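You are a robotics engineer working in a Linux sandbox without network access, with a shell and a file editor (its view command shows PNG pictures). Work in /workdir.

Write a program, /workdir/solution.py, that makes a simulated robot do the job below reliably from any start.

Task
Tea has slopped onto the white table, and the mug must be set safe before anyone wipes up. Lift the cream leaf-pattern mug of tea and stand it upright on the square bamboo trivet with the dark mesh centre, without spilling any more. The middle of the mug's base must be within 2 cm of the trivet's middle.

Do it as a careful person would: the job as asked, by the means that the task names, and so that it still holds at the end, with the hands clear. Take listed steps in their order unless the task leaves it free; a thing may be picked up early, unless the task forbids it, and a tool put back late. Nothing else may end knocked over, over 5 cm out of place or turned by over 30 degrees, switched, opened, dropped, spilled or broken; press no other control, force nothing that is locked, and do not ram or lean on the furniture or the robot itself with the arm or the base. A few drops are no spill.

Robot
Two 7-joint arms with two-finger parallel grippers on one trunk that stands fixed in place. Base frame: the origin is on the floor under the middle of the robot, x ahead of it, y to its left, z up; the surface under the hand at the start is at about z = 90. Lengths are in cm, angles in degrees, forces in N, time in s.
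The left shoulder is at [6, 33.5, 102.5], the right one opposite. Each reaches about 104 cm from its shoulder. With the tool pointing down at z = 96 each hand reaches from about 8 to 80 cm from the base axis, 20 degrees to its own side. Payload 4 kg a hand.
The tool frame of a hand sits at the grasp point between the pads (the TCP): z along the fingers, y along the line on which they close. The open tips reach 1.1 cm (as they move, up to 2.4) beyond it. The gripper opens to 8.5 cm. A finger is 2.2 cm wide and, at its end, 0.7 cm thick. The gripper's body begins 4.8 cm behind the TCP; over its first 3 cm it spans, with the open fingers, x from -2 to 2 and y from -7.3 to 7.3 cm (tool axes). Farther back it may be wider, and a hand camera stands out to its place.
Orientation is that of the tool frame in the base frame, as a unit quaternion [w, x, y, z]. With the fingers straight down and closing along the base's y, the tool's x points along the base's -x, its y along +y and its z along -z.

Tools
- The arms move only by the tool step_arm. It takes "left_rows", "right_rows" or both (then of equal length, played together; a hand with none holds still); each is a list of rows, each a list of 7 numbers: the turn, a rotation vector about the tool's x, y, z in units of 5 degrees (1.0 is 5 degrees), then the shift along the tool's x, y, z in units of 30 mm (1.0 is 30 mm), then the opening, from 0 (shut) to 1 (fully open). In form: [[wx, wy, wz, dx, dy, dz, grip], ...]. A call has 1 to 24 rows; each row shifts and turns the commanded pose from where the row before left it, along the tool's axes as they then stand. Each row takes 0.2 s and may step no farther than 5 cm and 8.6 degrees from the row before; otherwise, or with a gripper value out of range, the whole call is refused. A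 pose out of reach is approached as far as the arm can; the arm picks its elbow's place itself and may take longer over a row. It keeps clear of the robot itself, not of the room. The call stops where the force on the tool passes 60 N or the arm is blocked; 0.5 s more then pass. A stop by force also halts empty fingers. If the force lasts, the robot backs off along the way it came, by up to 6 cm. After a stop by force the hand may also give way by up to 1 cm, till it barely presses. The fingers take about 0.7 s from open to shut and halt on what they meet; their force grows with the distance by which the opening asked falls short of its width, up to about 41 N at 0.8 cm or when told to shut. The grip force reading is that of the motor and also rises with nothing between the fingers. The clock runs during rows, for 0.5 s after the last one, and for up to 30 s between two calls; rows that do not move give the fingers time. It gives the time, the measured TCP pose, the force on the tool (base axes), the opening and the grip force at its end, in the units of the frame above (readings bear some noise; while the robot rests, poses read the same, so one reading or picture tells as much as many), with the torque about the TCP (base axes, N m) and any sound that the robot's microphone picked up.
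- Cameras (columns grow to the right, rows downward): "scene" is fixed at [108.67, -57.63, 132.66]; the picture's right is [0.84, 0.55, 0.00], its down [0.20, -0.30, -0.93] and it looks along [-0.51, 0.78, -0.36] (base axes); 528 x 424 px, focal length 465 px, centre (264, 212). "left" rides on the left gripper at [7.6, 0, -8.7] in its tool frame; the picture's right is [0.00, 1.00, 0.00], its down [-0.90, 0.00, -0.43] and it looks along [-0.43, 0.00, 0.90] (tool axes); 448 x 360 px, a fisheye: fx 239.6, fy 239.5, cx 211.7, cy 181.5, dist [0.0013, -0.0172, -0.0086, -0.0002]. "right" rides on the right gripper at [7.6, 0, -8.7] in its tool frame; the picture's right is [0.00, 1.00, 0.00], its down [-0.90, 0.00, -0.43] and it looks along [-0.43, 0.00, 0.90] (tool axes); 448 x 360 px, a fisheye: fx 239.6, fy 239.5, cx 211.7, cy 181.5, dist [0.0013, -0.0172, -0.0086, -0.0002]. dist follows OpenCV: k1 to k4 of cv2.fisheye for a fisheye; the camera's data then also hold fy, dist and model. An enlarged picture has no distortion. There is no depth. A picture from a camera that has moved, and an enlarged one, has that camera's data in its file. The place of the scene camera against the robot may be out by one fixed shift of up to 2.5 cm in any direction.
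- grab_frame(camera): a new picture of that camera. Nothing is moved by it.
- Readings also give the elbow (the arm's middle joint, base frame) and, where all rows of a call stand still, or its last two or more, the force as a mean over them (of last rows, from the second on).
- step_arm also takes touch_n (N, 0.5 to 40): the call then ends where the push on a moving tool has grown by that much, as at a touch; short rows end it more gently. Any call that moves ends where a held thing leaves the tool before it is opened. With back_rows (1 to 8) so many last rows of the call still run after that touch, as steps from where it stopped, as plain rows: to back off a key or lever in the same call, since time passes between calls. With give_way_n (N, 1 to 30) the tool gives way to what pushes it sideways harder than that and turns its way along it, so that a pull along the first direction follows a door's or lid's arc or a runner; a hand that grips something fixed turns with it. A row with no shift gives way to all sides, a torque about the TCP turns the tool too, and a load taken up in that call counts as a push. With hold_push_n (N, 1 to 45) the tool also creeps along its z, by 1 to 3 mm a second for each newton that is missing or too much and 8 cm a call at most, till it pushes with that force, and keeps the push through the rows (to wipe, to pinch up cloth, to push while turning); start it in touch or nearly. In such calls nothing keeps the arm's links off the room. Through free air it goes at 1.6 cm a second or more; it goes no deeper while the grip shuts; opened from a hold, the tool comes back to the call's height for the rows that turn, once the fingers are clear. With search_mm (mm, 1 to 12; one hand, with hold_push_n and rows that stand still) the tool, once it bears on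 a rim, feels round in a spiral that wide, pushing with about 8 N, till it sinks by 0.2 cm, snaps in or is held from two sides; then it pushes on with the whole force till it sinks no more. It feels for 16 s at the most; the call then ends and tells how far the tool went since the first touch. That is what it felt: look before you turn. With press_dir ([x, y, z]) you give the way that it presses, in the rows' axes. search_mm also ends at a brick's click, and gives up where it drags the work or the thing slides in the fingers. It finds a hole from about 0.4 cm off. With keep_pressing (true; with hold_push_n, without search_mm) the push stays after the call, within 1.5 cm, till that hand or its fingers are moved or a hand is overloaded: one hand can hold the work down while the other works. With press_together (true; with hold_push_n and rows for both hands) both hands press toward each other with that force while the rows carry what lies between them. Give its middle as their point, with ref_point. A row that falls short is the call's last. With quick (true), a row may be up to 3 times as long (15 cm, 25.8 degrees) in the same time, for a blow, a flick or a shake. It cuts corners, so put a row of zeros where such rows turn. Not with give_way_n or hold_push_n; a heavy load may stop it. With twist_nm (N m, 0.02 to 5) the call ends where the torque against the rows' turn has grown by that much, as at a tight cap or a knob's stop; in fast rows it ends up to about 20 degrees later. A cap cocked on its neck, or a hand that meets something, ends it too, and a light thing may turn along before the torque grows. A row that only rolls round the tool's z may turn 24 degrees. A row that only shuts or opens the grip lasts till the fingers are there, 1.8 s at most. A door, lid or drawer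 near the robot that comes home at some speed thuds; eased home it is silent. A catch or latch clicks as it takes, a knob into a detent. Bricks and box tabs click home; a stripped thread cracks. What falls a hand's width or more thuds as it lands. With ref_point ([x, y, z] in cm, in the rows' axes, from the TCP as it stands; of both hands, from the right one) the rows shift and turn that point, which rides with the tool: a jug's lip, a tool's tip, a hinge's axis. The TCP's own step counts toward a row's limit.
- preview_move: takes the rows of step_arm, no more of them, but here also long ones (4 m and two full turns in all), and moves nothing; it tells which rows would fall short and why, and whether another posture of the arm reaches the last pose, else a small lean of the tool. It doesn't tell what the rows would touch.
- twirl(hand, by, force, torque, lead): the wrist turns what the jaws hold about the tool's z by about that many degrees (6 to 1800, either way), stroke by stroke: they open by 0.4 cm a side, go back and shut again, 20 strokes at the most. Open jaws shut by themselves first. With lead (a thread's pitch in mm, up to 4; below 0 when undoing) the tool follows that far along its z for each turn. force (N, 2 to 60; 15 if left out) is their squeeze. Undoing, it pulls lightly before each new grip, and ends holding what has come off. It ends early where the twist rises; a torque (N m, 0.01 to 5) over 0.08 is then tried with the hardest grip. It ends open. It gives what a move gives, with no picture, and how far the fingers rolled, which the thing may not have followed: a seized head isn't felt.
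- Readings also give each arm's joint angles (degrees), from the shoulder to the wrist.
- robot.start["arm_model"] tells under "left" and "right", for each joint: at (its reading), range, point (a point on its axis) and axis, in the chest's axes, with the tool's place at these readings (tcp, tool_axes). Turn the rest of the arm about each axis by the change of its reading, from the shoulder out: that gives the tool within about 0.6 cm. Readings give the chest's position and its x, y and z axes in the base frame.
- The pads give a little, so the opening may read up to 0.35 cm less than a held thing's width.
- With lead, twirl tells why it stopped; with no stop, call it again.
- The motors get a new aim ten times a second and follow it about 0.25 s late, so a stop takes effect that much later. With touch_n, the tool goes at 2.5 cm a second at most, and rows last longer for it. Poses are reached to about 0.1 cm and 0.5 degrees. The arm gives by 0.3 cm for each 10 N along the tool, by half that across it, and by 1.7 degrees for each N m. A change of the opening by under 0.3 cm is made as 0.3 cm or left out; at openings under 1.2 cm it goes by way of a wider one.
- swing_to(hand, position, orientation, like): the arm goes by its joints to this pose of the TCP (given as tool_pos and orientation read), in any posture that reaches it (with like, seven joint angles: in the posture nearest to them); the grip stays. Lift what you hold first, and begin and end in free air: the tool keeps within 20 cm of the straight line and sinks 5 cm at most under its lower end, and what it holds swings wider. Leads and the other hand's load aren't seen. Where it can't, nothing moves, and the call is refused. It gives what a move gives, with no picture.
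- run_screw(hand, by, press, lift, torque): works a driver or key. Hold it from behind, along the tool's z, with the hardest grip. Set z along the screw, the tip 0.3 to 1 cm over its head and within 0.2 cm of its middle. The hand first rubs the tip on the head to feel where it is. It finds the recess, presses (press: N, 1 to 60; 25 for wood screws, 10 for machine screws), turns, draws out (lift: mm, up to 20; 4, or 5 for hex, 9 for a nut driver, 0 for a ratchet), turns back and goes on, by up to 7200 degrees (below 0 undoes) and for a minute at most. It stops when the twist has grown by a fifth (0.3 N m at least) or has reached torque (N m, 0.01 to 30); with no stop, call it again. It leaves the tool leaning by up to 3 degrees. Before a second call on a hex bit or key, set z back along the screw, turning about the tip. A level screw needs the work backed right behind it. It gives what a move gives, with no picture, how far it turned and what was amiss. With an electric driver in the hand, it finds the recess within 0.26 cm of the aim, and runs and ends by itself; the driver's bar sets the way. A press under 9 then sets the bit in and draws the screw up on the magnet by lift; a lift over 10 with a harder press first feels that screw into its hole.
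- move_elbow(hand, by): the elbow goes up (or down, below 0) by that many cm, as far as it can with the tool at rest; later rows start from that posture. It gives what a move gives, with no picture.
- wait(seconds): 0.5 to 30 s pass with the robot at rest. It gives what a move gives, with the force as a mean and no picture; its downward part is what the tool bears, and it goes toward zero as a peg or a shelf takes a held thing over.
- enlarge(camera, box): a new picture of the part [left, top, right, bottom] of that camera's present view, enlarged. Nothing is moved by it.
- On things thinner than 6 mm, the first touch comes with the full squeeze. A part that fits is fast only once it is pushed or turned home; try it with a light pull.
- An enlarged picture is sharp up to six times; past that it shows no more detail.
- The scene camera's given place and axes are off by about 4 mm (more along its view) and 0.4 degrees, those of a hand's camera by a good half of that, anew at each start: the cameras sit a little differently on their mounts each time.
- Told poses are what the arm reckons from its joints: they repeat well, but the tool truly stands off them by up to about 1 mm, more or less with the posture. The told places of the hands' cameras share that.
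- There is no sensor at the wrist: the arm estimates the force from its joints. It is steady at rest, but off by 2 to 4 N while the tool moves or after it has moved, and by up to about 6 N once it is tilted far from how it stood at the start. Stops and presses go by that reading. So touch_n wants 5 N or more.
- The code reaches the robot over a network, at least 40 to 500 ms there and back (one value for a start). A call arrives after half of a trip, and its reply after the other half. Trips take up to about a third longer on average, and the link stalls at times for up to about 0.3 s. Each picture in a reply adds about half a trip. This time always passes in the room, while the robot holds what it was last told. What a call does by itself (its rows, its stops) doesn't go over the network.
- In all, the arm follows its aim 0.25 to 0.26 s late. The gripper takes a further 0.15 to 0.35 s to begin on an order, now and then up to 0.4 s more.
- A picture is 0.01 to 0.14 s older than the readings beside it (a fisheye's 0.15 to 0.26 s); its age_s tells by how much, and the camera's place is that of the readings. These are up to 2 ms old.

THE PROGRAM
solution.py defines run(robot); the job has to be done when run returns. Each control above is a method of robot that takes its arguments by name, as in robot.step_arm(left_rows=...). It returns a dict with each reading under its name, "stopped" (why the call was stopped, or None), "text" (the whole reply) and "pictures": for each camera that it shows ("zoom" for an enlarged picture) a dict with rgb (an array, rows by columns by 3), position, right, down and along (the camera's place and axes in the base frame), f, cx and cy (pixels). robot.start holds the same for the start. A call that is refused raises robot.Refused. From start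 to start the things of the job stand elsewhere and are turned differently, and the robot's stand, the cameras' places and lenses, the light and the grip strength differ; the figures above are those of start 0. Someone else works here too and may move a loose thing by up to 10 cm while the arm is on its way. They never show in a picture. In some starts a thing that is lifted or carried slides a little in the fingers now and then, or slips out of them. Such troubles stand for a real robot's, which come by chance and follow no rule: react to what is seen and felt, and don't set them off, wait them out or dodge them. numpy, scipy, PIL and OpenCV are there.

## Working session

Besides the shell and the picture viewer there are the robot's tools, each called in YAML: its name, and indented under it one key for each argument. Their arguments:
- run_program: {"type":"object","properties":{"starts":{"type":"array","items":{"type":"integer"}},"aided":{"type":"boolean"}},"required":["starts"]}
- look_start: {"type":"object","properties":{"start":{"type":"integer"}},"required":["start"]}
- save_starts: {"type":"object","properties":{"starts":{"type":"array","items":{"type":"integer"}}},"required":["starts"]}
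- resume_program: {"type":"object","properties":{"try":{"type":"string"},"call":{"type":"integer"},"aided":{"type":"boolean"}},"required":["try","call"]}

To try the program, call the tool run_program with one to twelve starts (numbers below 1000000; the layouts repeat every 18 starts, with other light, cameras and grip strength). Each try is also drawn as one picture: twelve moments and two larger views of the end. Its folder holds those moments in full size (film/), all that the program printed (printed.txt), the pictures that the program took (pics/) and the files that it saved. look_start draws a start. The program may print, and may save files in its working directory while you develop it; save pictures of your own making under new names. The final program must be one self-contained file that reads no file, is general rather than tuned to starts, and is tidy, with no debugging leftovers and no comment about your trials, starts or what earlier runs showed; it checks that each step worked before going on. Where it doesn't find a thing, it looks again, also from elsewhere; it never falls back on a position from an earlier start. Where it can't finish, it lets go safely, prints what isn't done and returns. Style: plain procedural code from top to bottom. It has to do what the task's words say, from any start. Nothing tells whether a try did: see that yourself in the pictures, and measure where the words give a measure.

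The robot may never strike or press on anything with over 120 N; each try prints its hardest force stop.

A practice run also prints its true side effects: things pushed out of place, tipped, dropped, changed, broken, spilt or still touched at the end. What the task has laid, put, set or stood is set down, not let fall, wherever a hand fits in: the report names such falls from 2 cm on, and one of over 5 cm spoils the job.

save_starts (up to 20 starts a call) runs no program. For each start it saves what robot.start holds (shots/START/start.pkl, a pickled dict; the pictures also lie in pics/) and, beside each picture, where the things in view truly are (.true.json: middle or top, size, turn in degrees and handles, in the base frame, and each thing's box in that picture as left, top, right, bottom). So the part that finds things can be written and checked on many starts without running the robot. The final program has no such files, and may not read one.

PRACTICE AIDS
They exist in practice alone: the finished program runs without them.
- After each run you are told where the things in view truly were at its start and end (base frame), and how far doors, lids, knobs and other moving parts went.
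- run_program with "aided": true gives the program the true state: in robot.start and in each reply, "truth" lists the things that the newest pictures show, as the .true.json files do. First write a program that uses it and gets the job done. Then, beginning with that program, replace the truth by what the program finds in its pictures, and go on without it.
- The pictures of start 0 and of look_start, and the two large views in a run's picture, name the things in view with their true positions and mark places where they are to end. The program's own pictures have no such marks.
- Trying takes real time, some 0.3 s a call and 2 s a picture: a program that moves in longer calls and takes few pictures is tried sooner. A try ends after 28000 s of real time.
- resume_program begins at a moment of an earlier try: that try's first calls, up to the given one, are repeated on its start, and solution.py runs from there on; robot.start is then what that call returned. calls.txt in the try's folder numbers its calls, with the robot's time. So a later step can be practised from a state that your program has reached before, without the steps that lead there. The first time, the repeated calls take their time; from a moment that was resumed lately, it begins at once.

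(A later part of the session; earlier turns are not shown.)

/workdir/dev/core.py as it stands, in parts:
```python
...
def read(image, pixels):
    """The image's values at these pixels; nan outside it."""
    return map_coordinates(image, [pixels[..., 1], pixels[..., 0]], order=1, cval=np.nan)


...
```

```bash
cd /workdir; ls; ls dev; wc dev/core.py solution.py; cat dev/core.py
```

```text
dev
pics
runs
sheet.py
sheet0.png
sheet1.png
shots
solution.py
start0
v.png
base.py
bias.py
closefit.py
closeset.py
collect1.py
core.py
core_v1.py
e1.py
e2.py
e3.py
elb.py
ends_015_017.png
falsepos.py
farfit.py
final_v1.py
final_v2.py
hand.py
inj_cands.py
inj_drop.py
inj_fall.py
inj_moved.py
inj_turn.py
kin.py
miss.py
p1_see.py
plans.py
puddle.png
regress.py
rep.py
showlog.py
steep.png
steep.py
steep2.png
t1.py
t2.py
t3.py
t4.py
tail.py
tri.png
tri.py
trieval.py
triset.py
  704  4412 33249 dev/core.py
  690  4280 32287 solution.py
 1394  8692 65536 total
"""Lift the leaf-pattern mug of tea and stand it on the middle of the bamboo trivet.

Both hands go to lookouts, from which their cameras find the mug, its handle and the trivet. One hand
takes the mug round its body, carries it low and level in short stages and sets it down by touch. It then
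goes back to its lookout, and all this repeats until the cameras show the mug on the trivet's middle.
Lengths are in cm, angles in degrees, places in the base frame.
"""
import cv2
import numpy as np
from scipy.ndimage import map_coordinates, maximum_filter, shift
from scipy.optimize import least_squares
from scipy.spatial.transform import Rotation

UP = np.array([0.0, 0.0, 1.0])
TABLE_Z = 90.0

# The things. The handle's middle line is given as (distance from the mug's axis, depth under the rim).
MUG_HEIGHT, MUG_RADIUS, MOUTH_RADIUS = 9.4, 4.0, 3.65
HANDLE_RADIUS = 0.52
HANDLE_LINE = np.array([[4.8, 1.7], [5.5, 1.8], [6.1, 1.9], [6.7, 2.15], [7.2, 2.7], [7.4, 3.4],
                        [7.35, 4.0], [7.15, 4.6], [6.8, 5.3], [6.3, 5.9], [5.6, 6.35], [4.8, 6.7]])
TRIVET_HALF, TRIVET_THICK, MESH_RADIUS = 7.55, 0.9, 4.87
TRIVET_Z = TABLE_Z + TRIVET_THICK

# The robot. Beyond LOADED_REACH from its shoulder an arm begins to sag under the full mug.
SIDES = {"left": 1, "right": -1}
UPPER_ARM, FOREARM, WRIST_TO_TCP = 42.1, 31.4, 31.0
LOADED_REACH = 93.5
OPEN, SHUT = 1.0, 0.0

# Where, in tool axes, the gripper's own body begins to fill the picture of its camera.
PALM_EDGE = np.array([2.0, 0.0, -5.2])

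# The left hand's lookouts as (TCP, heading, pitch), in the order of trying; the right hand's mirror them.
LOOKOUTS = [((40, 43, 135), -40, 40), ((55, 36, 136), -20, 45), ((42, 30, 138), -45, 65)]
LOOKOUT_JOINTS = [-15, -5, 40, 75, -50, 100, 70]

# The grips as (pitch, depth of the TCP under the rim, where the handle lies from the hand's heading, give or take).
GRIPS = [(20, 3.0, 0, 54), (32, 2.6, 0, 54), (45, 2.6, 0, 50), (50, 2.5, 180, 25)]
STAND_OFF = 8.5

# The mug's base travels just high enough to clear the trivet, so that a slip can't make the tea slop.
CARRY_Z = TABLE_Z + 2.2
FAR_STAGE, NEAR_STAGE = 6.0, 3.5

# How near the trivet's middle the mug has to be seen, and how often it is picked up at most.
NEAR_ENOUGH = 1.3
ROUNDS = 8


# ------------------------------------------------------------------ geometry

def toward(heading):
    """The level unit vector of a heading, or of each of several."""
    angle = np.radians(heading)
    return np.stack([np.cos(angle), np.sin(angle), np.zeros_like(angle)], -1)


def heading_of(vector):
    return np.degrees(np.arctan2(vector[1], vector[0]))


def wrap(angle):
    return (angle + 180) % 360 - 180


def unit(vectors):
    return vectors / np.maximum(np.linalg.norm(vectors, axis=-1, keepdims=True), 1e-9)


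def apart(a, b):
    """The level distance between two places."""
    return np.hypot(a[0] - b[0], a[1] - b[1])


def at_height(place, z):
    return np.array([place[0], place[1], z])


def turn_by(x, y, z=0.0):
    """The matrix of a rotation vector."""
    return Rotation.from_rotvec([x, y, z], degrees=True).as_matrix()


def tool_axes(heading, pitch):
    """The tool's axes with the fingers along heading, pitched down, closing level, and the camera on top."""
    z = np.cos(np.radians(pitch)) * toward(heading) - np.sin(np.radians(pitch)) * UP
    y = toward(heading - 90)
    return np.column_stack([np.cross(y, z), y, z])


# ------------------------------------------------------------------ pictures

def with_layers(pic):
    """Add logarithmic layers, whose steps don't depend on brightness or colour cast."""
    log = cv2.GaussianBlur(np.log(pic["rgb"].astype(np.float32) + 8), (0, 0), 0.7)
    return dict(pic, blue=log[..., 2], brown=log[..., 0] - log[..., 2], grey=log.mean(-1))


def take_picture(robot, camera):
    return with_layers(robot.grab_frame(camera=camera)["pictures"][camera])


def take_enlarged(robot, camera, pic, place, half_size):
    """An enlarged picture of what lies round a place, or None if that is out of the camera's view."""
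    height, width = pic["grey"].shape
    column, row = project(pic, place)
    if not (0 < column < width and 0 < row < height):
        return None
    half = max(24, pic["f"] * half_size / np.linalg.norm(place - pic["position"]))
    box = np.clip([column - half, row - half, column + half, row + half], 0, [width, height] * 2)
    return with_layers(robot.enlarge(camera=camera, box=box.astype(int).tolist())["pictures"]["zoom"])


def project(pic, points):
    """The pixels (column, row) at which the picture shows these places."""
    ray = points - pic["position"]
    x, y, z = ray @ pic["right"], ray @ pic["down"], ray @ pic["along"]
    if pic.get("model") == "fisheye":
        r = np.maximum(np.hypot(x, y), 1e-9)
        angle = np.minimum(np.arctan2(r, z), 1.4)
        scale = angle * np.polyval([*pic["dist"][::-1], 1], angle ** 2) / r
    else:
        scale = 1 / np.maximum(z, 1e-3)
    return np.stack([pic["cx"] + pic["f"] * scale * x, pic["cy"] + pic.get("fy", pic["f"]) * scale * y], -1)


def read(image, pixels):
    """The image's values at these pixels; nan outside it."""
    return map_coordinates(image, [pixels[..., 1], pixels[..., 0]], order=1, cval=np.nan)


def sample(pic, layer, points):
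    return read(pic[layer], project(pic, points))


def rise(pic, layer, points, step):
    """How much the layer rises from a step before each point to a step beyond it."""
    return np.nan_to_num(sample(pic, layer, points + step) - sample(pic, layer, points - step))


def ring_spots(pic, z, brown_radii, plain_radii):
    """The three best places at height z that have brown all round them at some radii and none at the others."""
    step = 0.5
    x, y = np.meshgrid(np.arange(15, 130, step), np.arange(-70, 70, step), indexing="ij")
    places = np.stack([x, y, np.full_like(x, z)], -1)
    brown = sample(pic, "brown", places)
    contrasts = []
    for way in toward(np.arange(0, 360, 15.0)):
        inner, outer = ([shift(brown, -way[:2] * radius / step, order=0, cval=np.nan) for radius in radii]
                        for radii in (brown_radii, plain_radii))
        contrasts.append(np.tanh(np.nan_to_num(np.min(inner, 0) - np.max(outer, 0)) / 0.5))
    score = cv2.GaussianBlur(np.mean(contrasts, 0), (0, 0), 1.0)
    peaks = (score == maximum_filter(score, 13)) & (score > 0.15)
    return list(places[peaks][np.argsort(-score[peaks])[:3]])


def fit_outline(pic, layer, outline, guess, looseness, reaches):
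    """Move a model's outline onto the picture's edges.

    outline(params) gives points, the outline's direction at each, and the direction in which the layer rises
    across it. Edges are sought within each of the reaches in turn; looseness tells how far each parameter may
    well lie from the guess. Returns the parameters and, for each point, whether an edge bears it out.
    """
    params = guess = np.array(guess, float)
    for reach in reaches:
        points, along, rising = outline(params)
        pixels = project(pic, points)
        normal = unit((project(pic, points + 0.1 * along) - pixels)[:, ::-1] * [1, -1])
        normal *= np.sign(((project(pic, points + 0.1 * rising) - pixels) * normal).sum(1))[:, None]
        per_cm = pic["f"] / np.linalg.norm(points.mean(0) - pic["position"])
        offsets = np.linspace(-reach, reach, 61) * per_cm
        gap = max(1.5, 0.08 * per_cm)
        ahead, behind = (read(pic[layer], pixels + (offsets + g)[:, None, None] * normal) for g in (gap, -gap))
        steps = np.nan_to_num(ahead - behind)
        best = steps.argmax(0)
        seen = (steps.max(0) > 0.08) & (best > 0) & (best < len(offsets) - 1)
        edges = pixels + offsets[best, None] * normal

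        def misses(p):
            return ((project(pic, outline(p)[0]) - edges) * normal).sum(1) / per_cm

        def residuals(p):
            miss = misses(p)[seen]
            return np.r_[miss / np.hypot(1, 5 * miss / reach), 0.05 * (p - guess) / looseness]

        params = least_squares(residuals, params, max_nfev=20).x
    return params, seen & (np.abs(misses(params)) < max(0.12, 1.5 / per_cm))


# ------------------------------------------------------------------ finding the mug

def mouth_outline(params):
    """The rim's inner edge, from the rim's middle (x, y, z), the mug's lean about x and y, and the edge's radius."""
    lean = turn_by(*params[3:5])
    ways = np.arange(0, 360, 4.0)
    out = toward(ways) @ lean.T
    return params[:3] + params[5] * out, toward(ways + 90) @ lean.T, out


def fit_mug(pic, guess, close):
    """The rim's middle and the mug's lean near a guess, or None.

    Only a close view tells the rim's height, and only a slanting one the lean. The search goes hardly lower than
    the rim of a mug on the table, since the tea's edge looks like a second rim.
    """
    steps = np.arange(-2.1, 2.2, 0.3)
    heights = np.arange(min(0, TABLE_Z + MUG_HEIGHT - 0.6 - guess[2]), 1.9, 0.6) if close else 0
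    tries = guess + np.stack(np.meshgrid(steps, steps, heights), -1).reshape(-1, 1, 3)
    ways = toward(np.arange(0, 360, 10.0))
    rises = np.clip(rise(pic, "blue", tries + MOUTH_RADIUS * ways, 0.25 * ways), -0.4, 0.4)
    score = rises.sum(1) / np.maximum(np.count_nonzero(rises, axis=1), 0.7 * len(ways))
    start = [*tries[score.argmax(), 0], 0, 0, MOUTH_RADIUS]
    fixed = 0.0001
    lean = 15 if unit(pic["position"] - guess)[2] < np.cos(np.radians(15)) else fixed
    looseness = np.array([5, 5, 3, lean, lean, fixed] if close else [5, 5, fixed, lean, lean, 0.02])
    params, borne = fit_outline(pic, "blue", mouth_outline, start, looseness, [0.7, 0.4, 0.2, 0.2])
    if borne.mean() < (0.5 if close else 0.65) or np.hypot(*params[3:5]) > 25:
        return None
    return {"rim": params[:3], "lean": turn_by(*params[3:5]), "pic": pic}


def leaf_cover(view, headings):
    """The share of the mug's wall that is dark leaves, at each heading; 0 where the wall faces away."""
    pic, ways = view["pic"], toward(headings)
    wall = MUG_RADIUS * ways - np.linspace(1.2, 8.2, 50)[:, None, None] * UP
    grey = np.nan_to_num(sample(pic, "grey", view["rim"] + wall @ view["lean"].T))
    glaze = cv2.morphologyEx(grey, cv2.MORPH_CLOSE, np.ones((13, 5)))
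    facing = ways @ toward(heading_of(pic["position"] - view["rim"])) > 0.45
    return (glaze - grey > 0.35).mean(0) * facing


def handle_edges(view, headings):
    """How well edges run along both sides of a handle that points to each heading."""
    pic, rim = view["pic"], view["rim"]
    line = rim + (HANDLE_LINE[:, :1] * toward(headings)[:, None] - HANDLE_LINE[:, 1:] * UP) @ view["lean"].T
    sight = unit(pic["position"] - line)
    side = unit(np.cross(np.gradient(line, axis=1), sight))
    ray = (line + np.linspace(0, 14, 29)[:, None, None, None] * sight - rim) @ view["lean"]
    hidden = ((np.hypot(ray[..., 0], ray[..., 1]) < MUG_RADIUS + 0.3) & (ray[..., 2] < 0.3)).any(0)
    points = line + HANDLE_RADIUS * np.outer([1, -1], [0.7, 1, 1.3])[..., None, None, None] * side
    smooth = dict(pic, grey=cv2.GaussianBlur(pic["grey"], (0, 0), 1.0))
    across, along = (np.abs(rise(smooth, "grey", points, 0.12 * way)) for way in (side, np.cross(side, sight)))
    edges = np.clip((across - 1.5 * along) / 0.08, -1, 1).max(1).mean(0)
    return np.where(hidden, 0.2, edges).mean(1)


def find_mug(robot, pics):
    """Enlarged views of the leaf-pattern mug by camera, and its handle's heading; no views if it isn't found."""
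    headings = np.arange(0, 360, 3.0)
    spots = [ring_spots(pic, TABLE_Z + MUG_HEIGHT, [1.2, 2.7], [4.6]) for pic in pics.values()]
    for spot in [found[rank] for rank in range(3) for found in spots if rank < len(found)]:
        views = {}
        for camera, pic in pics.items():
            enlarged = take_enlarged(robot, camera, pic, spot - 3 * UP, 11)
            view = enlarged and fit_mug(enlarged, spot, close=False)
            if view:
                views[camera] = view
        leaves = np.max([leaf_cover(view, headings) for view in views.values()] or [0 * headings], 0)
        if (leaves > 0.15).sum() >= 4:
            # The wall is bare on both sides of the handle.
            score = sum(handle_edges(view, headings) for view in views.values())
            score -= maximum_filter(leaves, 13, mode="wrap")
            return views, headings[score.argmax()]
    return {}, None


# ------------------------------------------------------------------ finding the trivet

def trivet_outline(params, eye):
    """The bamboo's rounded edges, from its middle (x, y) and its turn: four sides, then the circle round the mesh."""
    middle = at_height(params, TRIVET_Z - 0.2)
    sides = params[2] + np.repeat([0, 90, 180, 270], 15)
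    out, along = toward(sides), toward(sides + 90)
    square = middle + TRIVET_HALF * out + np.tile(np.linspace(-5.8, 5.8, 15), 4)[:, None] * along
    square[:, 2] -= 0.7 * TRIVET_THICK * (((eye - square) * out).sum(1) > 0)
    ways = np.arange(0, 360, 9.0)
    return (np.vstack([square, middle + MESH_RADIUS * toward(ways)]), np.vstack([along, toward(ways + 90)]),
            np.vstack([-out, toward(ways)]))


def bamboo_share(pic, params):
    """The share of the way round the mesh along which evenly lit bamboo shows, with nothing brown beyond it."""
    turns = np.arange(0, 360, 6.0)
    middle, ways = at_height(params, TRIVET_Z), toward(params[2] + turns)
    edge = TRIVET_HALF / np.abs(toward(turns)).max(1, keepdims=True)
    inside, outside = middle + (np.minimum(edge, 9) + MESH_RADIUS) / 2 * ways, middle + (edge + 2) * ways
    grey = sample(pic, "grey", inside)[sample(pic, "brown", inside) - sample(pic, "brown", outside) > 0.25]
    return grey.size and (np.abs(grey - np.median(grey)) < 0.2).sum() / len(turns)


def fit_trivet(pic, guess, least_share):
    """The middle of the trivet's top near a guess, or None if too little of its edges or its bamboo shows."""
    def outline(params):
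        return trivet_outline(params, pic["position"])

    steps = np.arange(-2.4, 2.5, 0.4)
    moves = np.stack(np.meshgrid(steps, steps, 0), -1).reshape(-1, 1, 3)
    tries = []
    for turn in range(0, 90, 5):
        points, _, rising = outline([guess[0], guess[1], turn])
        score = np.clip(rise(pic, "brown", points + moves, 0.4 * rising), -0.3, 0.3).sum(1)
        tries.append((score.max(), *(guess + moves[score.argmax(), 0])[:2], turn))
    params, borne = fit_outline(pic, "brown", outline, max(tries)[1:], np.array([3, 3, 20]), [0.8, 0.5, 0.3])
< truncated lines 361-447 >
... lookout)
        pics = {hand: take_picture(robot, hand) for hand in SIDES}
        views, handle = find_mug(robot, pics)
        middles = {hand: find_trivet(robot, hand, pics[hand], trivet_hints) for hand in views}
        cameras = [hand for hand in views if middles[hand] is not None]
        if not cameras or apart(middles[cameras[0]], middles[cameras[-1]]) > 4:
            continue
        trivet = np.mean([middles[hand] for hand in cameras], 0)
        on_trivet = apart(views[cameras[0]]["rim"], trivet) < TRIVET_HALF + 1
        rim_z = (TRIVET_Z if on_trivet else TABLE_Z) + MUG_HEIGHT
        rims = []
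        for hand in cameras:
            eye, rim = views[hand]["pic"]["position"], views[hand]["rim"]
            rims.append(eye + (rim - eye) * (rim_z - eye[2]) / (rim[2] - eye[2]))
        found = {"rim": np.mean(rims, 0), "lean": np.eye(3), "handle": handle}, trivet
        if len(views) == 2:
            break
    return found


# ------------------------------------------------------------------ planning

def shoulder_of(now, hand):
    return now["chest position"] + np.array(now["arm_model"][hand]["point"][1]) @ now["chest axes"]


def strain(shoulder, pose):
    """How awkward a pose is for an arm with its elbow up; infinite where it is out of reach."""
    fingers = pose[1][:, 2]
    to_wrist = pose[0] - WRIST_TO_TCP * fingers - shoulder
    span = np.linalg.norm(to_wrist)
    if not 27 < span < UPPER_ARM + FOREARM - 0.5:
        return np.inf
    line = to_wrist / span
    out = (span ** 2 + UPPER_ARM ** 2 - FOREARM ** 2) / (2 * span)
    elbow = out * line + np.sqrt(UPPER_ARM ** 2 - out ** 2) * unit(UP - line[2] * line)
    bend = np.degrees(np.arccos(np.clip(unit(to_wrist - elbow) @ fingers, -1, 1)))
    across = max(0, -np.sign(shoulder[1]) * heading_of(to_wrist) - 60)
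    cost = (bend / 90) ** 2 + (across / 12) ** 2 + (max(0, 40 - span) / 10) ** 2 + max(0, span - 70) / 5
    return cost if bend < 100 else np.inf


def approach_poses(mug, grip, heading):
    """The hand's poses above the mug, in front of it and round it."""
    pitch, depth = grip[:2]
    axes = mug["lean"] @ tool_axes(heading, pitch)
    tcp = mug["rim"] - mug["lean"] @ (depth * UP + 0.15 * toward(heading))
    above = mug["rim"] - 10 * toward(heading) + 9 * UP, tool_axes(heading, max(pitch, 35))
    return [above, (tcp - STAND_OFF * axes[:, 2], axes), (tcp, axes)]


def carry_pose(place, grip, heading):
    return at_height(place, CARRY_Z + MUG_HEIGHT - grip[1]), tool_axes(heading, grip[0])


def endings(now, hand, grip, mug, trivet):
    """Where this hand could put the mug, as (cost, place, heading): on the trivet, or else at a halt on the way."""
    shoulder = shoulder_of(now, hand)
    distance = apart(mug["rim"], trivet)
    halts = [mug["rim"] + (trivet - mug["rim"]) * gone / distance for gone in np.arange(0, distance - 17, 8)]
    found = []
    for place in [trivet, *(halts or [mug["rim"]])]:
        overreach = max(0, apart(place, shoulder) - LOADED_REACH)
        detour = 0 if place is trivet else 6 + apart(place, trivet) / 20 + 10 * overreach
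        for heading in heading_of(place - shoulder) + np.arange(-70, 71, 10):
            cost = strain(shoulder, carry_pose(place, grip, heading)) + detour + overreach ** 2 / 5
            if cost < np.inf:
                found.append((cost, place, heading))
    return found


def plans_for(now, mug, trivet):
    """The ways of moving the mug (hand, grip, headings, resting place), the easiest first."""
    finisher = min(SIDES, key=lambda hand: apart(trivet, shoulder_of(now, hand)))
    handy = heading_of(trivet - shoulder_of(now, finisher))
    plans = []
    for hand in SIDES:
        shoulder = shoulder_of(now, hand)
        overreach = max(0, apart(mug["rim"], shoulder) - LOADED_REACH + 2)
        for rank, grip in enumerate(GRIPS):
            ends = endings(now, hand, grip, mug, trivet)
            for off in np.linspace(-grip[3], grip[3], 9):
                heading = wrap(mug["handle"] - grip[2] - off)
                cost = max(strain(shoulder, pose) for pose in approach_poses(mug, grip, heading))
                cost += 0.5 * rank + 0.4 * (off / grip[3]) ** 2 + 2 * overreach
                if cost == np.inf or not ends:
                    continue
                # At a halt, the handle should come to point away from the hand that is to finish.
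                total, place, last = min(
                    ((cost + more + abs(wrap(last - heading)) / 200
                      + (place is not trivet) * abs(wrap(last + grip[2] + off - handy)) / 30, place, last)
                     for more, place, last in ends), key=lambda end: end[0])
                plans.append((total, {"hand": hand, "grip": grip, "heading": heading, "place": place,
                                      "last heading": last, "to trivet": place is trivet}))
    return [plan for _, plan in sorted(plans, key=lambda entry: entry[0])]


def reach_over(robot, now, mug, trivet):
    """Bring a hand high over the mug, elbow up, for the easiest plan that its arm can follow; return that plan."""
    for plan in plans_for(now, mug, trivet)[:12]:
        hand, grip, heading = plan["hand"], plan["grip"], plan["heading"]
        poses = approach_poses(mug, grip, heading)
        above, axes = poses[0]
        azimuth = heading_of(above - WRIST_TO_TCP * axes[:, 2] - shoulder_of(now, hand))
        if swing(robot, now, hand, (above + 12 * UP, axes), [-SIDES[hand] * azimuth, 30, 0, 90, 0, -10, 0]):
            now.update(robot.move_elbow(hand=hand, by=20))
            poses = [pose_of(now, hand), *poses, carry_pose(mug["rim"], grip, heading),
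                     carry_pose(plan["place"], grip, plan["last heading"])]
            if "fall short" not in robot.preview_move(**{hand + "_rows": rows_through(poses, OPEN)})["text"]:
                return plan
        go_to_lookouts(robot, now, LOOKOUTS[0])
    return None


# ------------------------------------------------------------------ handling the mug

def camera_offset(pic, pose, width):
    """How far the hand's camera sits off its told place, in tool axes, judged by where it shows the open pads."""
    points, along, rising = [], [], []
    for side in (-1, 1):
        for z in np.linspace(-2.3, 0.4, 12):
            points.append([-1.1, side * width / 2, z])
            along.append([0, 0, 1])
            rising.append([0, -side, 0])
        for y in np.linspace(0.15, 0.55, 5):
            points.append([1.1, side * (width / 2 + y), 0.85])
            along.append([0, 1, 0])
            rising.append([0, 0, 1])
    tcp, axes = pose

    def outline(offset):
        return tcp + (points - offset) @ axes.T, along @ axes.T, rising @ axes.T

    offset, borne = fit_outline(pic, "grey", outline, np.zeros(3), 0.5, [0.5, 0.25])
    return offset if borne.mean() > 0.7 else np.zeros(3)


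def look_close(robot, now, plan, guess):
    """The mug near a guess, as the working hand's camera sees it beyond the gripper's body, or None."""
    hand = plan["hand"]
    for _ in range(2):
        pic, pose = take_picture(robot, hand), pose_of(now, hand)
        if "camera offset" not in plan:
            plan["camera offset"] = camera_offset(pic, pose, now[hand + "_width"])
        pic["position"] = pic["position"] + pose[1] @ plan["camera offset"]
        pic["blue"][int(project(pic, pose[0] + pose[1] @ PALM_EDGE)[1]):] = np.nan
        mug = fit_mug(pic, guess, close=True)
        if mug:
            return mug
    return None


def holds_mug(now, hand):
    return 2 * MUG_RADIUS - 0.5 < now[hand + "_width"] < 2 * MUG_RADIUS + 0.4


def grasp(robot, now, plan, mug):
    """Come up to the mug, looking again at each pose, and shut on it. Returns the mug as last seen, or None."""
    hand = plan["hand"]
    legs = [(2, {}, 2.0), (0.6, {"touch_n": 14}, 1.0), (0.6, {"touch_n": 8}, 0.6)]
    for leg, (step, options, allowed) in enumerate(legs):
        pose = approach_poses(mug, plan["grip"], plan["heading"])[leg]
        move(robot, now, hand, pose, OPEN, step, **options)
        if not is_at(now, hand, pose):
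            print("The hand didn't get to its place by the mug.")
            return None
        seen = look_close(robot, now, plan, mug["rim"])
        if not seen or apart(seen["rim"], mug["rim"]) > allowed:
            print("The mug is no longer where it was.")
            return None
        mug = seen if seen["lean"][2, 2] < np.cos(np.radians(4)) else dict(seen, lean=np.eye(3))
    set_fingers(robot, now, hand, SHUT)
    if not holds_mug(now, hand):
        print("The fingers didn't shut on the mug's body.")
        return None
    return mug


def base_of(mug):
    return mug["rim"] - MUG_HEIGHT * mug["lean"][:, 2]


def watch_trivet(robot, plan, mug, trivet):
    """Where the trivet is now; where it last was if it is hidden from both hands.

    The idle hand's camera sees the held mug as well, which tells how far off its aim is.
    """
    idle = next(hand for hand in SIDES if hand != plan["hand"])
    pic = take_picture(robot, idle)
    middle = find_trivet(robot, idle, pic, [trivet])
    if middle is None:
        middle = find_trivet(robot, plan["hand"], mug["pic"], [trivet])
        return trivet if middle is None else middle
    if apart(mug["rim"], middle) < 20:
        enlarged = take_enlarged(robot, idle, pic, mug["rim"], 8)
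        view = enlarged and fit_mug(enlarged, mug["rim"], close=False)
        if view:
            plan["idle error"] = at_height(view["rim"] - mug["rim"], 0)
    return middle - plan.get("idle error", 0)


def reason_to_regrip(now, plan, mug, place):
    """Why this grip won't bring the mug to its place, or None."""
    tcp, axes = pose_of(now, plan["hand"])
    mug_axis, axis_as_gripped = mug["lean"][:, 2], axes @ tool_axes(0, plan["grip"][0])[2]
    if (mug["rim"] - tcp) @ mug_axis < 1.5 or mug_axis @ axis_as_gripped < np.cos(np.radians(8)):
        return "The fingers have slid on the mug"
    shoulder = shoulder_of(now, plan["hand"])
    too_far = apart(place, shoulder) > max(LOADED_REACH, apart(plan["place"], shoulder)) + 1.5
    if too_far or strain(shoulder, carry_pose(place, plan["grip"], plan["last heading"])) == np.inf:
        return "The trivet has gone out of this grip's reach"
    return None


def on_even_ground(base, trivet):
    """Whether the mug would stand level if it were set down here: wholly on the table, or well inside the trivet."""
    near_edge = TRIVET_HALF - 1.2 < apart(base, trivet) < np.sqrt(2) * TRIVET_HALF + MUG_RADIUS
    return base[2] < TABLE_Z + 0.4 or not near_edge


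def carry(robot, now, plan, mug, trivet):
    """Carry the mug to just above its place, seeing after each stage how it hangs and where the trivet is.

    Ends early, on even ground where it can, if the grip won't do. Returns the trivet's latest place.
    """
    hand, place = plan["hand"], plan["place"]
    shoulder = shoulder_of(now, hand)
    target, turn, hitches = at_height(base_of(mug), CARRY_Z), 0, 0
    for _ in range(40):
        # The stage puts the middle of the mug's base on the target, with the mug upright.
        tcp, axes = pose_of(now, hand)
        change = turn_by(0, 0, turn) @ mug["lean"].T
        rim_in_hand = axes.T @ (mug["rim"] - tcp)
        pose = target + change @ (tcp - base_of(mug)), change @ axes
        stopped = move(robot, now, hand, pose, SHUT, 0.6, touch_n=14)

        tcp, axes = pose_of(now, hand)
        mug = holds_mug(now, hand) and look_close(robot, now, plan, tcp + axes @ rim_in_hand)
        if not mug:
            print("The mug has slipped from its place in the fingers.")
            break
        trivet = watch_trivet(robot, plan, mug, trivet)
        if plan["to trivet"]:
            short = np.clip(apart(trivet, shoulder) - LOADED_REACH - 1, 0, 0.5)
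            place = trivet - short * toward(heading_of(trivet - shoulder))

        base = base_of(mug)
        left, turn_left = apart(base, place), wrap(plan["last heading"] - heading_of(axes[:, 2]))
        if left < 0.4 and (plan["to trivet"] or abs(turn_left) < 5):
            break
        sunk = base[2] < target[2] - 0.45
        hitches += bool(stopped or sunk)
        reason = "The arm keeps falling short" if hitches > 4 else reason_to_regrip(now, plan, mug, place)
        if reason and on_even_ground(base, trivet) or hitches > 7:
            print(f"{reason}; setting the mug down for a new grip.")
            break

        # A mug that has sunk is raised on the spot. Stages are short near the trivet, lest a slipping mug shove it.
        gone = 0 if sunk else min(left, NEAR_STAGE if apart(base, trivet) < 18 else FAR_STAGE)
        share = gone / left if left > 0.4 else 1
        turn = np.clip(share * turn_left, -20, 20)
        target = at_height(base + share * (place - base), CARRY_Z)
    return trivet


def set_down(robot, now, plan):
    """Lower the mug until it is felt to bear on something twice at the same height, and tell whether it did."""
    hand, lowest = plan["hand"], TABLE_Z + MUG_HEIGHT - plan["grip"][1] - 1.5
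    last_touch = np.inf
    for _ in range(5):
        tcp, axes = pose_of(now, hand)
        if not move(robot, now, hand, (at_height(tcp, lowest), axes), SHUT, 0.2, touch_n=7):
            return False
        touch = pose_of(now, hand)[0][2]
        if last_touch - touch < 0.4:
            return True
        last_touch = touch
    return False


def let_go(robot, now, hand):
    """Open the fingers and, where they are near the table, draw them back along themselves."""
    set_fingers(robot, now, hand, OPEN)
    tcp, axes = pose_of(now, hand)
    if tcp[2] < TABLE_Z + MUG_HEIGHT + 7:
        move(robot, now, hand, (tcp - STAND_OFF * axes[:, 2], axes), OPEN, 1)


def run(robot):
    now, trivet_hints = dict(robot.start), []
    for rounds_left in range(ROUNDS, -1, -1):
        found = survey(robot, now, trivet_hints)
        if not found:
            print("Not done: the mug and the trivet can't both be seen from any lookout.")
            return
        mug, trivet = found
        miss = apart(mug["rim"], trivet)
        if miss < NEAR_ENOUGH:
            print(f"Done: the mug stands {miss:.1f} cm from the trivet's middle.")
            return
        plan = rounds_left and reach_over(robot, now, mug, trivet)
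        if not plan:
            print(f"Not done: the mug stands {miss:.1f} cm from the trivet's middle.")
            return

        try:
            mug = grasp(robot, now, plan, mug)
            if mug:
                trivet_hints = [carry(robot, now, plan, mug, trivet)]
        except robot.Refused as refusal:
            print(f"The robot refused a step: {refusal}")
        if holds_mug(now, plan["hand"]) and not set_down(robot, now, plan):
            print("The mug wasn't felt to touch down, though the hand was sent as low as the table.")
        let_go(robot, now, plan["hand"])
```

```bash
cd /workdir; cat dev/tail.py; echo ------; cat dev/rep.py; echo ------; cat dev/miss.py; diff dev/core.py dev/final_v2.py
```

```text
# ======== development logging ========
import pickle as _pickle, time as _time
_run = run
class _Spy:
    def __init__(self, robot):
        self._r = robot; self.start = robot.start; self.Refused = robot.Refused; self.log = [('start', {}, dict(robot.start))]; _LOG[0] = self.log
    def __getattr__(self, name):
        f = getattr(self._r, name)
        def call(**kw):
            try:
                r = f(**kw)
            except self._r.Refused as e:
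                self.log.append(('refused', kw, {'text': str(e)})); raise
            d = dict(r); d['truth'] = [t for t in d.get('truth', []) if 'leaf' in t['name'] or 'trivet' in t['name']]
            self.log.append((name, kw, d)); return r
        return call
_LOG = [None]
def _note(name):
    f = globals()[name]
    def g(*a, **k):
        _LOG[0].append(('>' + name, {}, {}))
        r = f(*a, **k)
        def strip(x):
            if isinstance(x, dict): return {k: strip(v) for k, v in x.items() if k != 'pic'}
            if isinstance(x, tuple): return tuple(strip(v) for v in x)
            return x
        _LOG[0].append(('<' + name, {}, {'result': strip(r)})); return r
    globals()[name] = g
for _n in ('survey', 'reach_over', 'grasp', 'carry', 'set_down', 'let_go', 'look_close', 'watch_trivet', 'camera_offset'):
    _note(_n)
def run(robot):
    spy = _Spy(robot)
    try:
        globals().get('_before', lambda s: None)(spy)
        _run(spy)
    finally:
        _pickle.dump(spy.log, open('log.pkl', 'wb'))
------
import pickle,sys,glob,numpy as np
sys.path.insert(0,'/workdir/dev')
from core import *
np.set_printoptions(precision=1,suppress=True,linewidth=220,floatmode='fixed')
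def tmug(r):
    t=[t for t in r.get('truth',[]) if 'leaf' in t['name']]
    if not t: return None
    t=t[0]; c=np.array(t['centre'])-2.1*toward(t['yaw'])
    return dict(rim=c+[0,0,4.7],yaw=t['yaw'],tilt=t['tilt'],foot=t['foot_top_z'][0])
def ttri(r):
    t=[t for t in r.get('truth',[]) if 'trivet' in t['name'] and 'top' in t]
    return np.array(t[0]['top']) if t else None
def report(d,verbose):
    L=pickle.load(open(d+'/log.pkl','rb')); m=g=None; hand=None; last=None; out=[]; zmin=999; stops=0; held=False; prev=0;wt=0
    for name,kw,r in L:
        m2=tmug(r); g2=ttri(r)
        if m2 and m and not held and apart(m2['rim'],m['rim'])>0.35: out.append(f"  !! mug moved {m2['rim']-m['rim']} yaw {m['yaw']}->{m2['yaw']} in {name} t={r.get('t')} tcp={r.get(str(hand)+'_tool_pos')}")
        if g2 is not None and g is not None and apart(g,g2)>0.35: out.append(f"  !! trivet moved {g2-g} in {name} t={r.get('t')} mug {m['rim']}")
        m=m2 or m; g=g if g2 is None else g2
        if name=='>carry': held=True; prev=None
        if name=='>let_go': held=False
        if 't' in r:
            last=r; zmin=min(zmin,r['left_elbow'][2],r['right_elbow'][2])
            if held and m and hand:
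                dep=m['rim'][2]-r[hand+'_tool_pos'][2]
                if prev is not None and abs(dep-prev)>0.35 or m['tilt']>3: out.append(f"  !! slid to depth {dep:.1f} tilt {m['tilt']} foot {m['foot']} to trivet {apart(m['rim'],g):.1f} w {r[hand+'_width']} stop={(r['stopped'] or '')[:70]}")
                prev=dep
            if verbose and hand: out.append(f"    {name} t={r['t']} {np.array(r[hand+'_tool_pos'])} F{np.array(r[hand+'_ft_force'])} w{r[hand+'_width']} "+(f"mug{m['rim']} tilt {m['tilt']} yaw {m['yaw']} hd {heading_of(pose_of(r,hand)[1][:,2]):.0f}" if m else '')+f" {(r['stopped'] or '')[:80]}")
            if r['stopped']: stops+=1
        if name=='refused': out.append('  refused '+r['text'][:150])
        if name=='preview_move' and 'fall short' in r['text']: out.append('  prev '+r['text'][:130])
        res=r.get('result')
        if name=='<survey': out.append('  survey '+('NONE' if not res else f"mug err {res[0]['rim']-m['rim']} handle err {wrap(res[0]['handle']-m['yaw']):.0f} trivet err {(res[1]-g)[:2]} true miss {apart(m['rim'],g):.1f}" if m else f"{res[0]['rim']} {res[0]['handle']} {res[1]}"))
        if name=='<reach_over':
            out.append('  plan '+(f"{res['hand']} {res['grip']} hd {res['heading']:.0f}->{res['last heading']:.0f} to {res['place']} {res['to trivet']}" if res else 'NONE')); hand=res and res['hand']
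        if name=='<look_close' and (verbose or not res or m and np.linalg.norm(res['rim']-m['rim'])>0.5): out.append('      look '+(f"{res['rim']-(m['rim'] if m else 0)} tilt {np.degrees(np.arccos(res['lean'][2,2])):.1f} q {res.get('quality',0):.2f}" if res else 'NONE'))
        if name=='<watch_trivet' and (verbose or res is None or g is not None and apart(res,g)>0.7): out.append('      trivet '+('NONE' if res is None else f"{(res-(0 if g is None else g))[:2]}"))
        if name=='<set_down' and not res: out.append('  set_down False')
    print(d.split('/')[-1],f"t={last['t']} elbow>={zmin:.0f} stops={stops}"); print('\n'.join(out))
if __name__=='__main__':
    for d in sorted(glob.glob('/workdir/runs/'+sys.argv[1]),key=lambda s:(s.split('_start')[0],int(s.split('_start')[1]))): report(d,len(sys.argv)>2)
------
import sys, numpy as np
for line in sys.stdin:
    if line.strip():
        n,x,y,yaw,tx,ty=map(float,line.split())
        a=np.radians(yaw)
        print(int(n), "miss %.2f"%np.hypot(x-2.1*np.cos(a)-tx,y-2.1*np.sin(a)-ty))
282,293c282,283
< def bamboo_share(pic, params):
<     """The share of the way round the mesh along which evenly lit bamboo shows, with nothing brown beyond it."""
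<     turns = np.arange(0, 360, 6.0)
<     middle, ways = at_height(params, TRIVET_Z), toward(params[2] + turns)
<     edge = TRIVET_HALF / np.abs(toward(turns)).max(1, keepdims=True)
<     inside, outside = middle + (np.minimum(edge, 9) + MESH_RADIUS) / 2 * ways, middle + (edge + 2) * ways
<     grey = sample(pic, "grey", inside)[sample(pic, "brown", inside) - sample(pic, "brown", outside) > 0.25]
<     return grey.size and (np.abs(grey - np.median(grey)) < 0.2).sum() / len(turns)
< 
< 
< def fit_trivet(pic, guess, least_share):
<     """The middle of the trivet's top near a guess, or None if too little of its edges or its bamboo shows."""
---
> def fit_trivet(pic, guess):
>     """The middle of the trivet's top near a guess, or None if too little of it shows."""
308c298
<     return at_height(params, TRIVET_Z) if bamboo_share(pic, params) >= least_share else None
---
>     return at_height(params, TRIVET_Z)
312,321c302,307
<     """The middle of the trivet's top as this camera sees it, or None. It is sought at the hints first.
< 
<     At a hint it may be half hidden. Elsewhere most of it has to show, lest another wooden thing pass for it.
<     """
<     for spots, least_share in (hints, 0.25), (ring_spots(pic, TRIVET_Z, [6.3], [3.2, 11.5]), 0.6):
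<         for spot in spots:
<             enlarged = take_enlarged(robot, camera, pic, spot, 14)
<             middle = enlarged and fit_trivet(enlarged, spot, least_share)
<             if middle is not None:
<                 return middle
---
>     """The middle of the trivet's top as this camera sees it, or None. It is sought at the hints first."""
>     for spot in [*hints, *ring_spots(pic, TRIVET_Z, [6.3], [3.2, 11.5])]:
>         enlarged = take_enlarged(robot, camera, pic, spot, 14)
>         middle = enlarged and fit_trivet(enlarged, spot)
>         if middle is not None:
>             return middle
396c382
<         if not cameras or apart(middles[cameras[0]], middles[cameras[-1]]) > 4:
---
>         if not cameras:
```

```bash
cd /workdir; sed -n 292,402p dev/core.py; ls runs | tail -30; cat runs/023_start425/printed.txt; sed -n 50,125p runs/023_start425/calls.txt | cut -c1-160
```

```text
def fit_trivet(pic, guess, least_share):
    """The middle of the trivet's top near a guess, or None if too little of its edges or its bamboo shows."""
    def outline(params):
        return trivet_outline(params, pic["position"])

    steps = np.arange(-2.4, 2.5, 0.4)
    moves = np.stack(np.meshgrid(steps, steps, 0), -1).reshape(-1, 1, 3)
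    tries = []
    for turn in range(0, 90, 5):
        points, _, rising = outline([guess[0], guess[1], turn])
        score = np.clip(rise(pic, "brown", points + moves, 0.4 * rising), -0.3, 0.3).sum(1)
        tries.append((score.max(), *(guess + moves[score.argmax(), 0])[:2], turn))
    params, borne = fit_outline(pic, "brown", outline, max(tries)[1:], np.array([3, 3, 20]), [0.8, 0.5, 0.3])
    across = outline(params)[2][borne, :2]
    if borne[:60].sum() < 20 or borne.sum() < 36 or np.linalg.eigvalsh(across.T @ across)[0] < 10:
        return None
    return at_height(params, TRIVET_Z) if bamboo_share(pic, params) >= least_share else None


def find_trivet(robot, camera, pic, hints):
    """The middle of the trivet's top as this camera sees it, or None. It is sought at the hints first.

    At a hint it may be half hidden. Elsewhere most of it has to show, lest another wooden thing pass for it.
    """
    for spots, least_share in (hints, 0.25), (ring_spots(pic, TRIVET_Z, [6.3], [3.2, 11.5]), 0.6):
        for spot in spots:
            enlarged = take_enlarged(robot, camera, pic, spot, 14)
            middle = enlarged and fit_trivet(enlarged, spot, least_share)
            if middle is not None:
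                return middle
    return None


# ------------------------------------------------------------------ moving

def pose_of(now, hand):
    return np.array(now[hand + "_tool_pos"]), Rotation.from_quat(np.roll(now[hand + "_orientation"], -1)).as_matrix()


def rows_through(poses, opening):
    """The rows that take the tool from the first of these poses through the others."""
    rows = []
    for (here, axes), (there, next_axes) in zip(poses, poses[1:]):
        turn = Rotation.from_matrix(axes.T @ next_axes).as_rotvec(degrees=True)
        rows.append(np.r_[turn / 5, axes.T @ (there - here) / 3, opening].tolist())
    return rows


def move(robot, now, hand, pose, opening, step, **options):
    """Go straight to a pose, easing in and out, by step cm a row at most. Returns why it stopped, or None."""
    here, axes = pose_of(now, hand)
    way, turn = pose[0] - here, Rotation.from_matrix(pose[1] @ axes.T).as_rotvec(degrees=True)
    count = int(np.pi / 2 * max(np.linalg.norm(way), np.linalg.norm(turn) / 2) / step) + 3
    shares = (1 - np.cos(np.linspace(0, np.pi, count + 1))) / 2
    rows = rows_through([(here + share * way, turn_by(*share * turn) @ axes) for share in shares], opening)
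    for first in range(0, count, 24):
        now.update(robot.step_arm(**{hand + "_rows": rows[first:first + 24]}, **options))
        if now["stopped"]:
            break
    return now["stopped"]


def is_at(now, hand, pose):
    here, axes = pose_of(now, hand)
    return np.linalg.norm(here - pose[0]) < 0.7 and np.abs(axes - pose[1]).max() < 0.05


def set_fingers(robot, now, hand, opening):
    now.update(robot.step_arm(**{hand + "_rows": [[0, 0, 0, 0, 0, 0, opening]]}))


def swing(robot, now, hand, pose, like):
    """Swing the arm by its joints to a pose, in the posture nearest to like, and tell whether it got there."""
    try:
        now.update(robot.swing_to(hand=hand, position=pose[0].tolist(), like=like,
                                  orientation=np.roll(Rotation.from_matrix(pose[1]).as_quat(), 1).tolist()))
    except robot.Refused:
        return False
    return is_at(now, hand, pose)


def go_to_lookouts(robot, now, lookout):
    (x, y, z), heading, pitch = lookout
    for hand, side in SIDES.items():
        pose = np.array([x, side * y, z]), tool_axes(side * heading, pitch)
        if is_at(now, hand, pose):
            continue
        here, axes = pose_of(now, hand)
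        if here[2] < TABLE_Z + 28:
            drawn_in = max(0, apart(here, shoulder_of(now, hand)) - 80) * toward(heading_of(axes[:, 2]))
            move(robot, now, hand, (at_height(here - drawn_in, TABLE_Z + 30), axes), OPEN, 3)
        if not swing(robot, now, hand, pose, LOOKOUT_JOINTS):
            move(robot, now, hand, pose, OPEN, 3)


def survey(robot, now, trivet_hints):
    """Find mug and trivet, trying one lookout after another till both cameras see the mug. Returns both, or None."""
    found = None
    for lookout in LOOKOUTS:
        go_to_lookouts(robot, now, lookout)
        pics = {hand: take_picture(robot, hand) for hand in SIDES}
        views, handle = find_mug(robot, pics)
        middles = {hand: find_trivet(robot, hand, pics[hand], trivet_hints) for hand in views}
        cameras = [hand for hand in views if middles[hand] is not None]
        if not cameras or apart(middles[cameras[0]], middles[cameras[-1]]) > 4:
            continue
        trivet = np.mean([middles[hand] for hand in cameras], 0)
        on_trivet = apart(views[cameras[0]]["rim"], trivet) < TRIVET_HALF + 1
        rim_z = (TRIVET_Z if on_trivet else TABLE_Z) + MUG_HEIGHT
        rims = []
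        for hand in cameras:
021_start309
021_start311
021_start317
021_start319
021_start321
022_start414
022_start415
022_start416
022_start417
022_start418
022_start419
022_start420
022_start421
022_start422
023_start423
023_start424
023_start425
023_start426
023_start427
023_start428
023_start429
023_start430
023_start431
024_start425
025_start425
025_start443
025_start445
025_start449
025_start461
025_start463
The trivet has gone out of this grip's reach; setting the mug down for a new grip.
The mug is no longer where it was.
The hand didn't get to its place by the mug.
The fingers have slid on the mug; setting the mug down for a new grip.
Done: the mug stands 0.2 cm from the trivet's middle.
50 82.7 s grab_frame
51 83.2 s enlarge
52 83.8 s enlarge
53 84.4 s enlarge
54 88.9 s step_arm
55 91.4 s step_arm
56 92.8 s step_arm
57 96.8 s step_arm
58 100.3 s step_arm
59 108.0 s swing_to
60 108.3 s grab_frame
61 108.8 s grab_frame
62 109.4 s enlarge
63 110.0 s enlarge
64 110.5 s enlarge
65 111.1 s enlarge
66 111.6 s enlarge
67 112.2 s enlarge
68 112.8 s enlarge
69 113.3 s enlarge
70 114.0 s enlarge
71 114.6 s enlarge
72 115.3 s enlarge
73 115.9 s enlarge
74 120.9 s swing_to
75 123.3 s move_elbow
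76 123.7 s preview_move
77 126.9 s step_arm
78 127.2 s grab_frame
79 133.1 s step_arm
80 135.4 s step_arm
81 135.8 s grab_frame
82 141.7 s step_arm
83 142.7 s step_arm
84 143.1 s grab_frame
85 144.3 s step_arm
86 148.4 s step_arm
87 151.8 s step_arm
88 156.4 s swing_to
89 156.7 s grab_frame
90 157.2 s grab_frame
91 157.8 s enlarge
92 158.4 s enlarge
93 158.9 s enlarge
94 159.5 s enlarge
95 160.0 s enlarge
96 160.6 s enlarge
97 161.2 s enlarge
98 161.8 s enlarge
99 165.2 s swing_to
100 168.3 s swing_to
101 168.6 s grab_frame
102 169.1 s grab_frame
103 169.7 s enlarge
104 170.3 s enlarge
105 170.8 s enlarge
106 171.4 s enlarge
107 172.1 s enlarge
108 175.8 s swing_to
109 179.0 s swing_to
110 183.3 s swing_to
111 185.2 s move_elbow
112 185.5 s preview_move
113 188.8 s step_arm
114 189.1 s grab_frame
115 194.0 s step_arm
116 194.3 s grab_frame
117 200.6 s step_arm
118 201.6 s step_arm
119 205.7 s step_arm
120 208.9 s step_arm
121 213.0 s swing_to
122 213.3 s grab_frame
123 213.8 s grab_frame
124 214.4 s enlarge
125 215.0 s enlarge
```

```bash
cd /workdir; cat dev/core.py dev/tail.py > solution.py; cat >> solution.py <<'EOF'

def _before(spy):
    if 'arm_model' not in spy.start:
        print('no arm model; keys', list(spy.start))
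EOF
python3 -c "import ast;ast.parse(open('solution.py').read())"; ls runs/024_start425 runs/025_start425; cat runs/024_start425/printed.txt runs/025_start425/printed.txt
```

```text
runs/024_start425:
calls.txt
film
film.png
log.pkl
pics
printed.txt
solution.py

runs/025_start425:
calls.txt
film
film.png
log.pkl
pics
printed.txt
solution.py
The trivet has gone out of this grip's reach; setting the mug down for a new grip.
Done: the mug stands 0.2 cm from the trivet's middle.
```

resume_program:
  try: "023_start425"
  call: 59
  aided: true

```text
start 425: the program ran to its end; ended at 194 s after 56 calls; force stops 0; side effects: none; picture: runs/026_start425/film.png
truly, at the start (base frame, cm): leaf pattern mug middle [86.1, -21.3, 94.7], turned 102.0 degrees; bamboo trivet top [73.5, 17.4, 90.9], turned 129.0 degrees; small table bin middle [50.5, 43.5, 96.5], turned -90.0 degrees
truly, at the end (base frame, cm): leaf pattern mug middle [73.5, 19.7, 95.6], turned 89.0 degrees; bamboo trivet top [73.5, 17.4, 90.9], turned 129.0 degrees; small table bin middle [50.5, 43.5, 96.5], turned -90.0 degrees
Done: the mug stands 0.3 cm from the trivet's middle.
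```

resume_program:
  try: "023_start425"
  call: 88
  aided: true

```text
start 425: the program ran to its end; ended at 248 s after 60 calls; force stops 0; side effects: none; picture: runs/027_start425/film.png
truly, at the start (base frame, cm): leaf pattern mug middle [86.1, -21.3, 94.7], turned 102.0 degrees; bamboo trivet top [73.5, 17.4, 90.9], turned 129.0 degrees; small table bin middle [50.5, 43.5, 96.5], turned -90.0 degrees
truly, at the end (base frame, cm): leaf pattern mug middle [73.5, 19.5, 95.6], turned 94.0 degrees; bamboo trivet top [73.4, 17.4, 90.9], turned 129.0 degrees; small table bin middle [50.5, 43.5, 96.5], turned -90.0 degrees
Done: the mug stands 0.1 cm from the trivet's middle.
```

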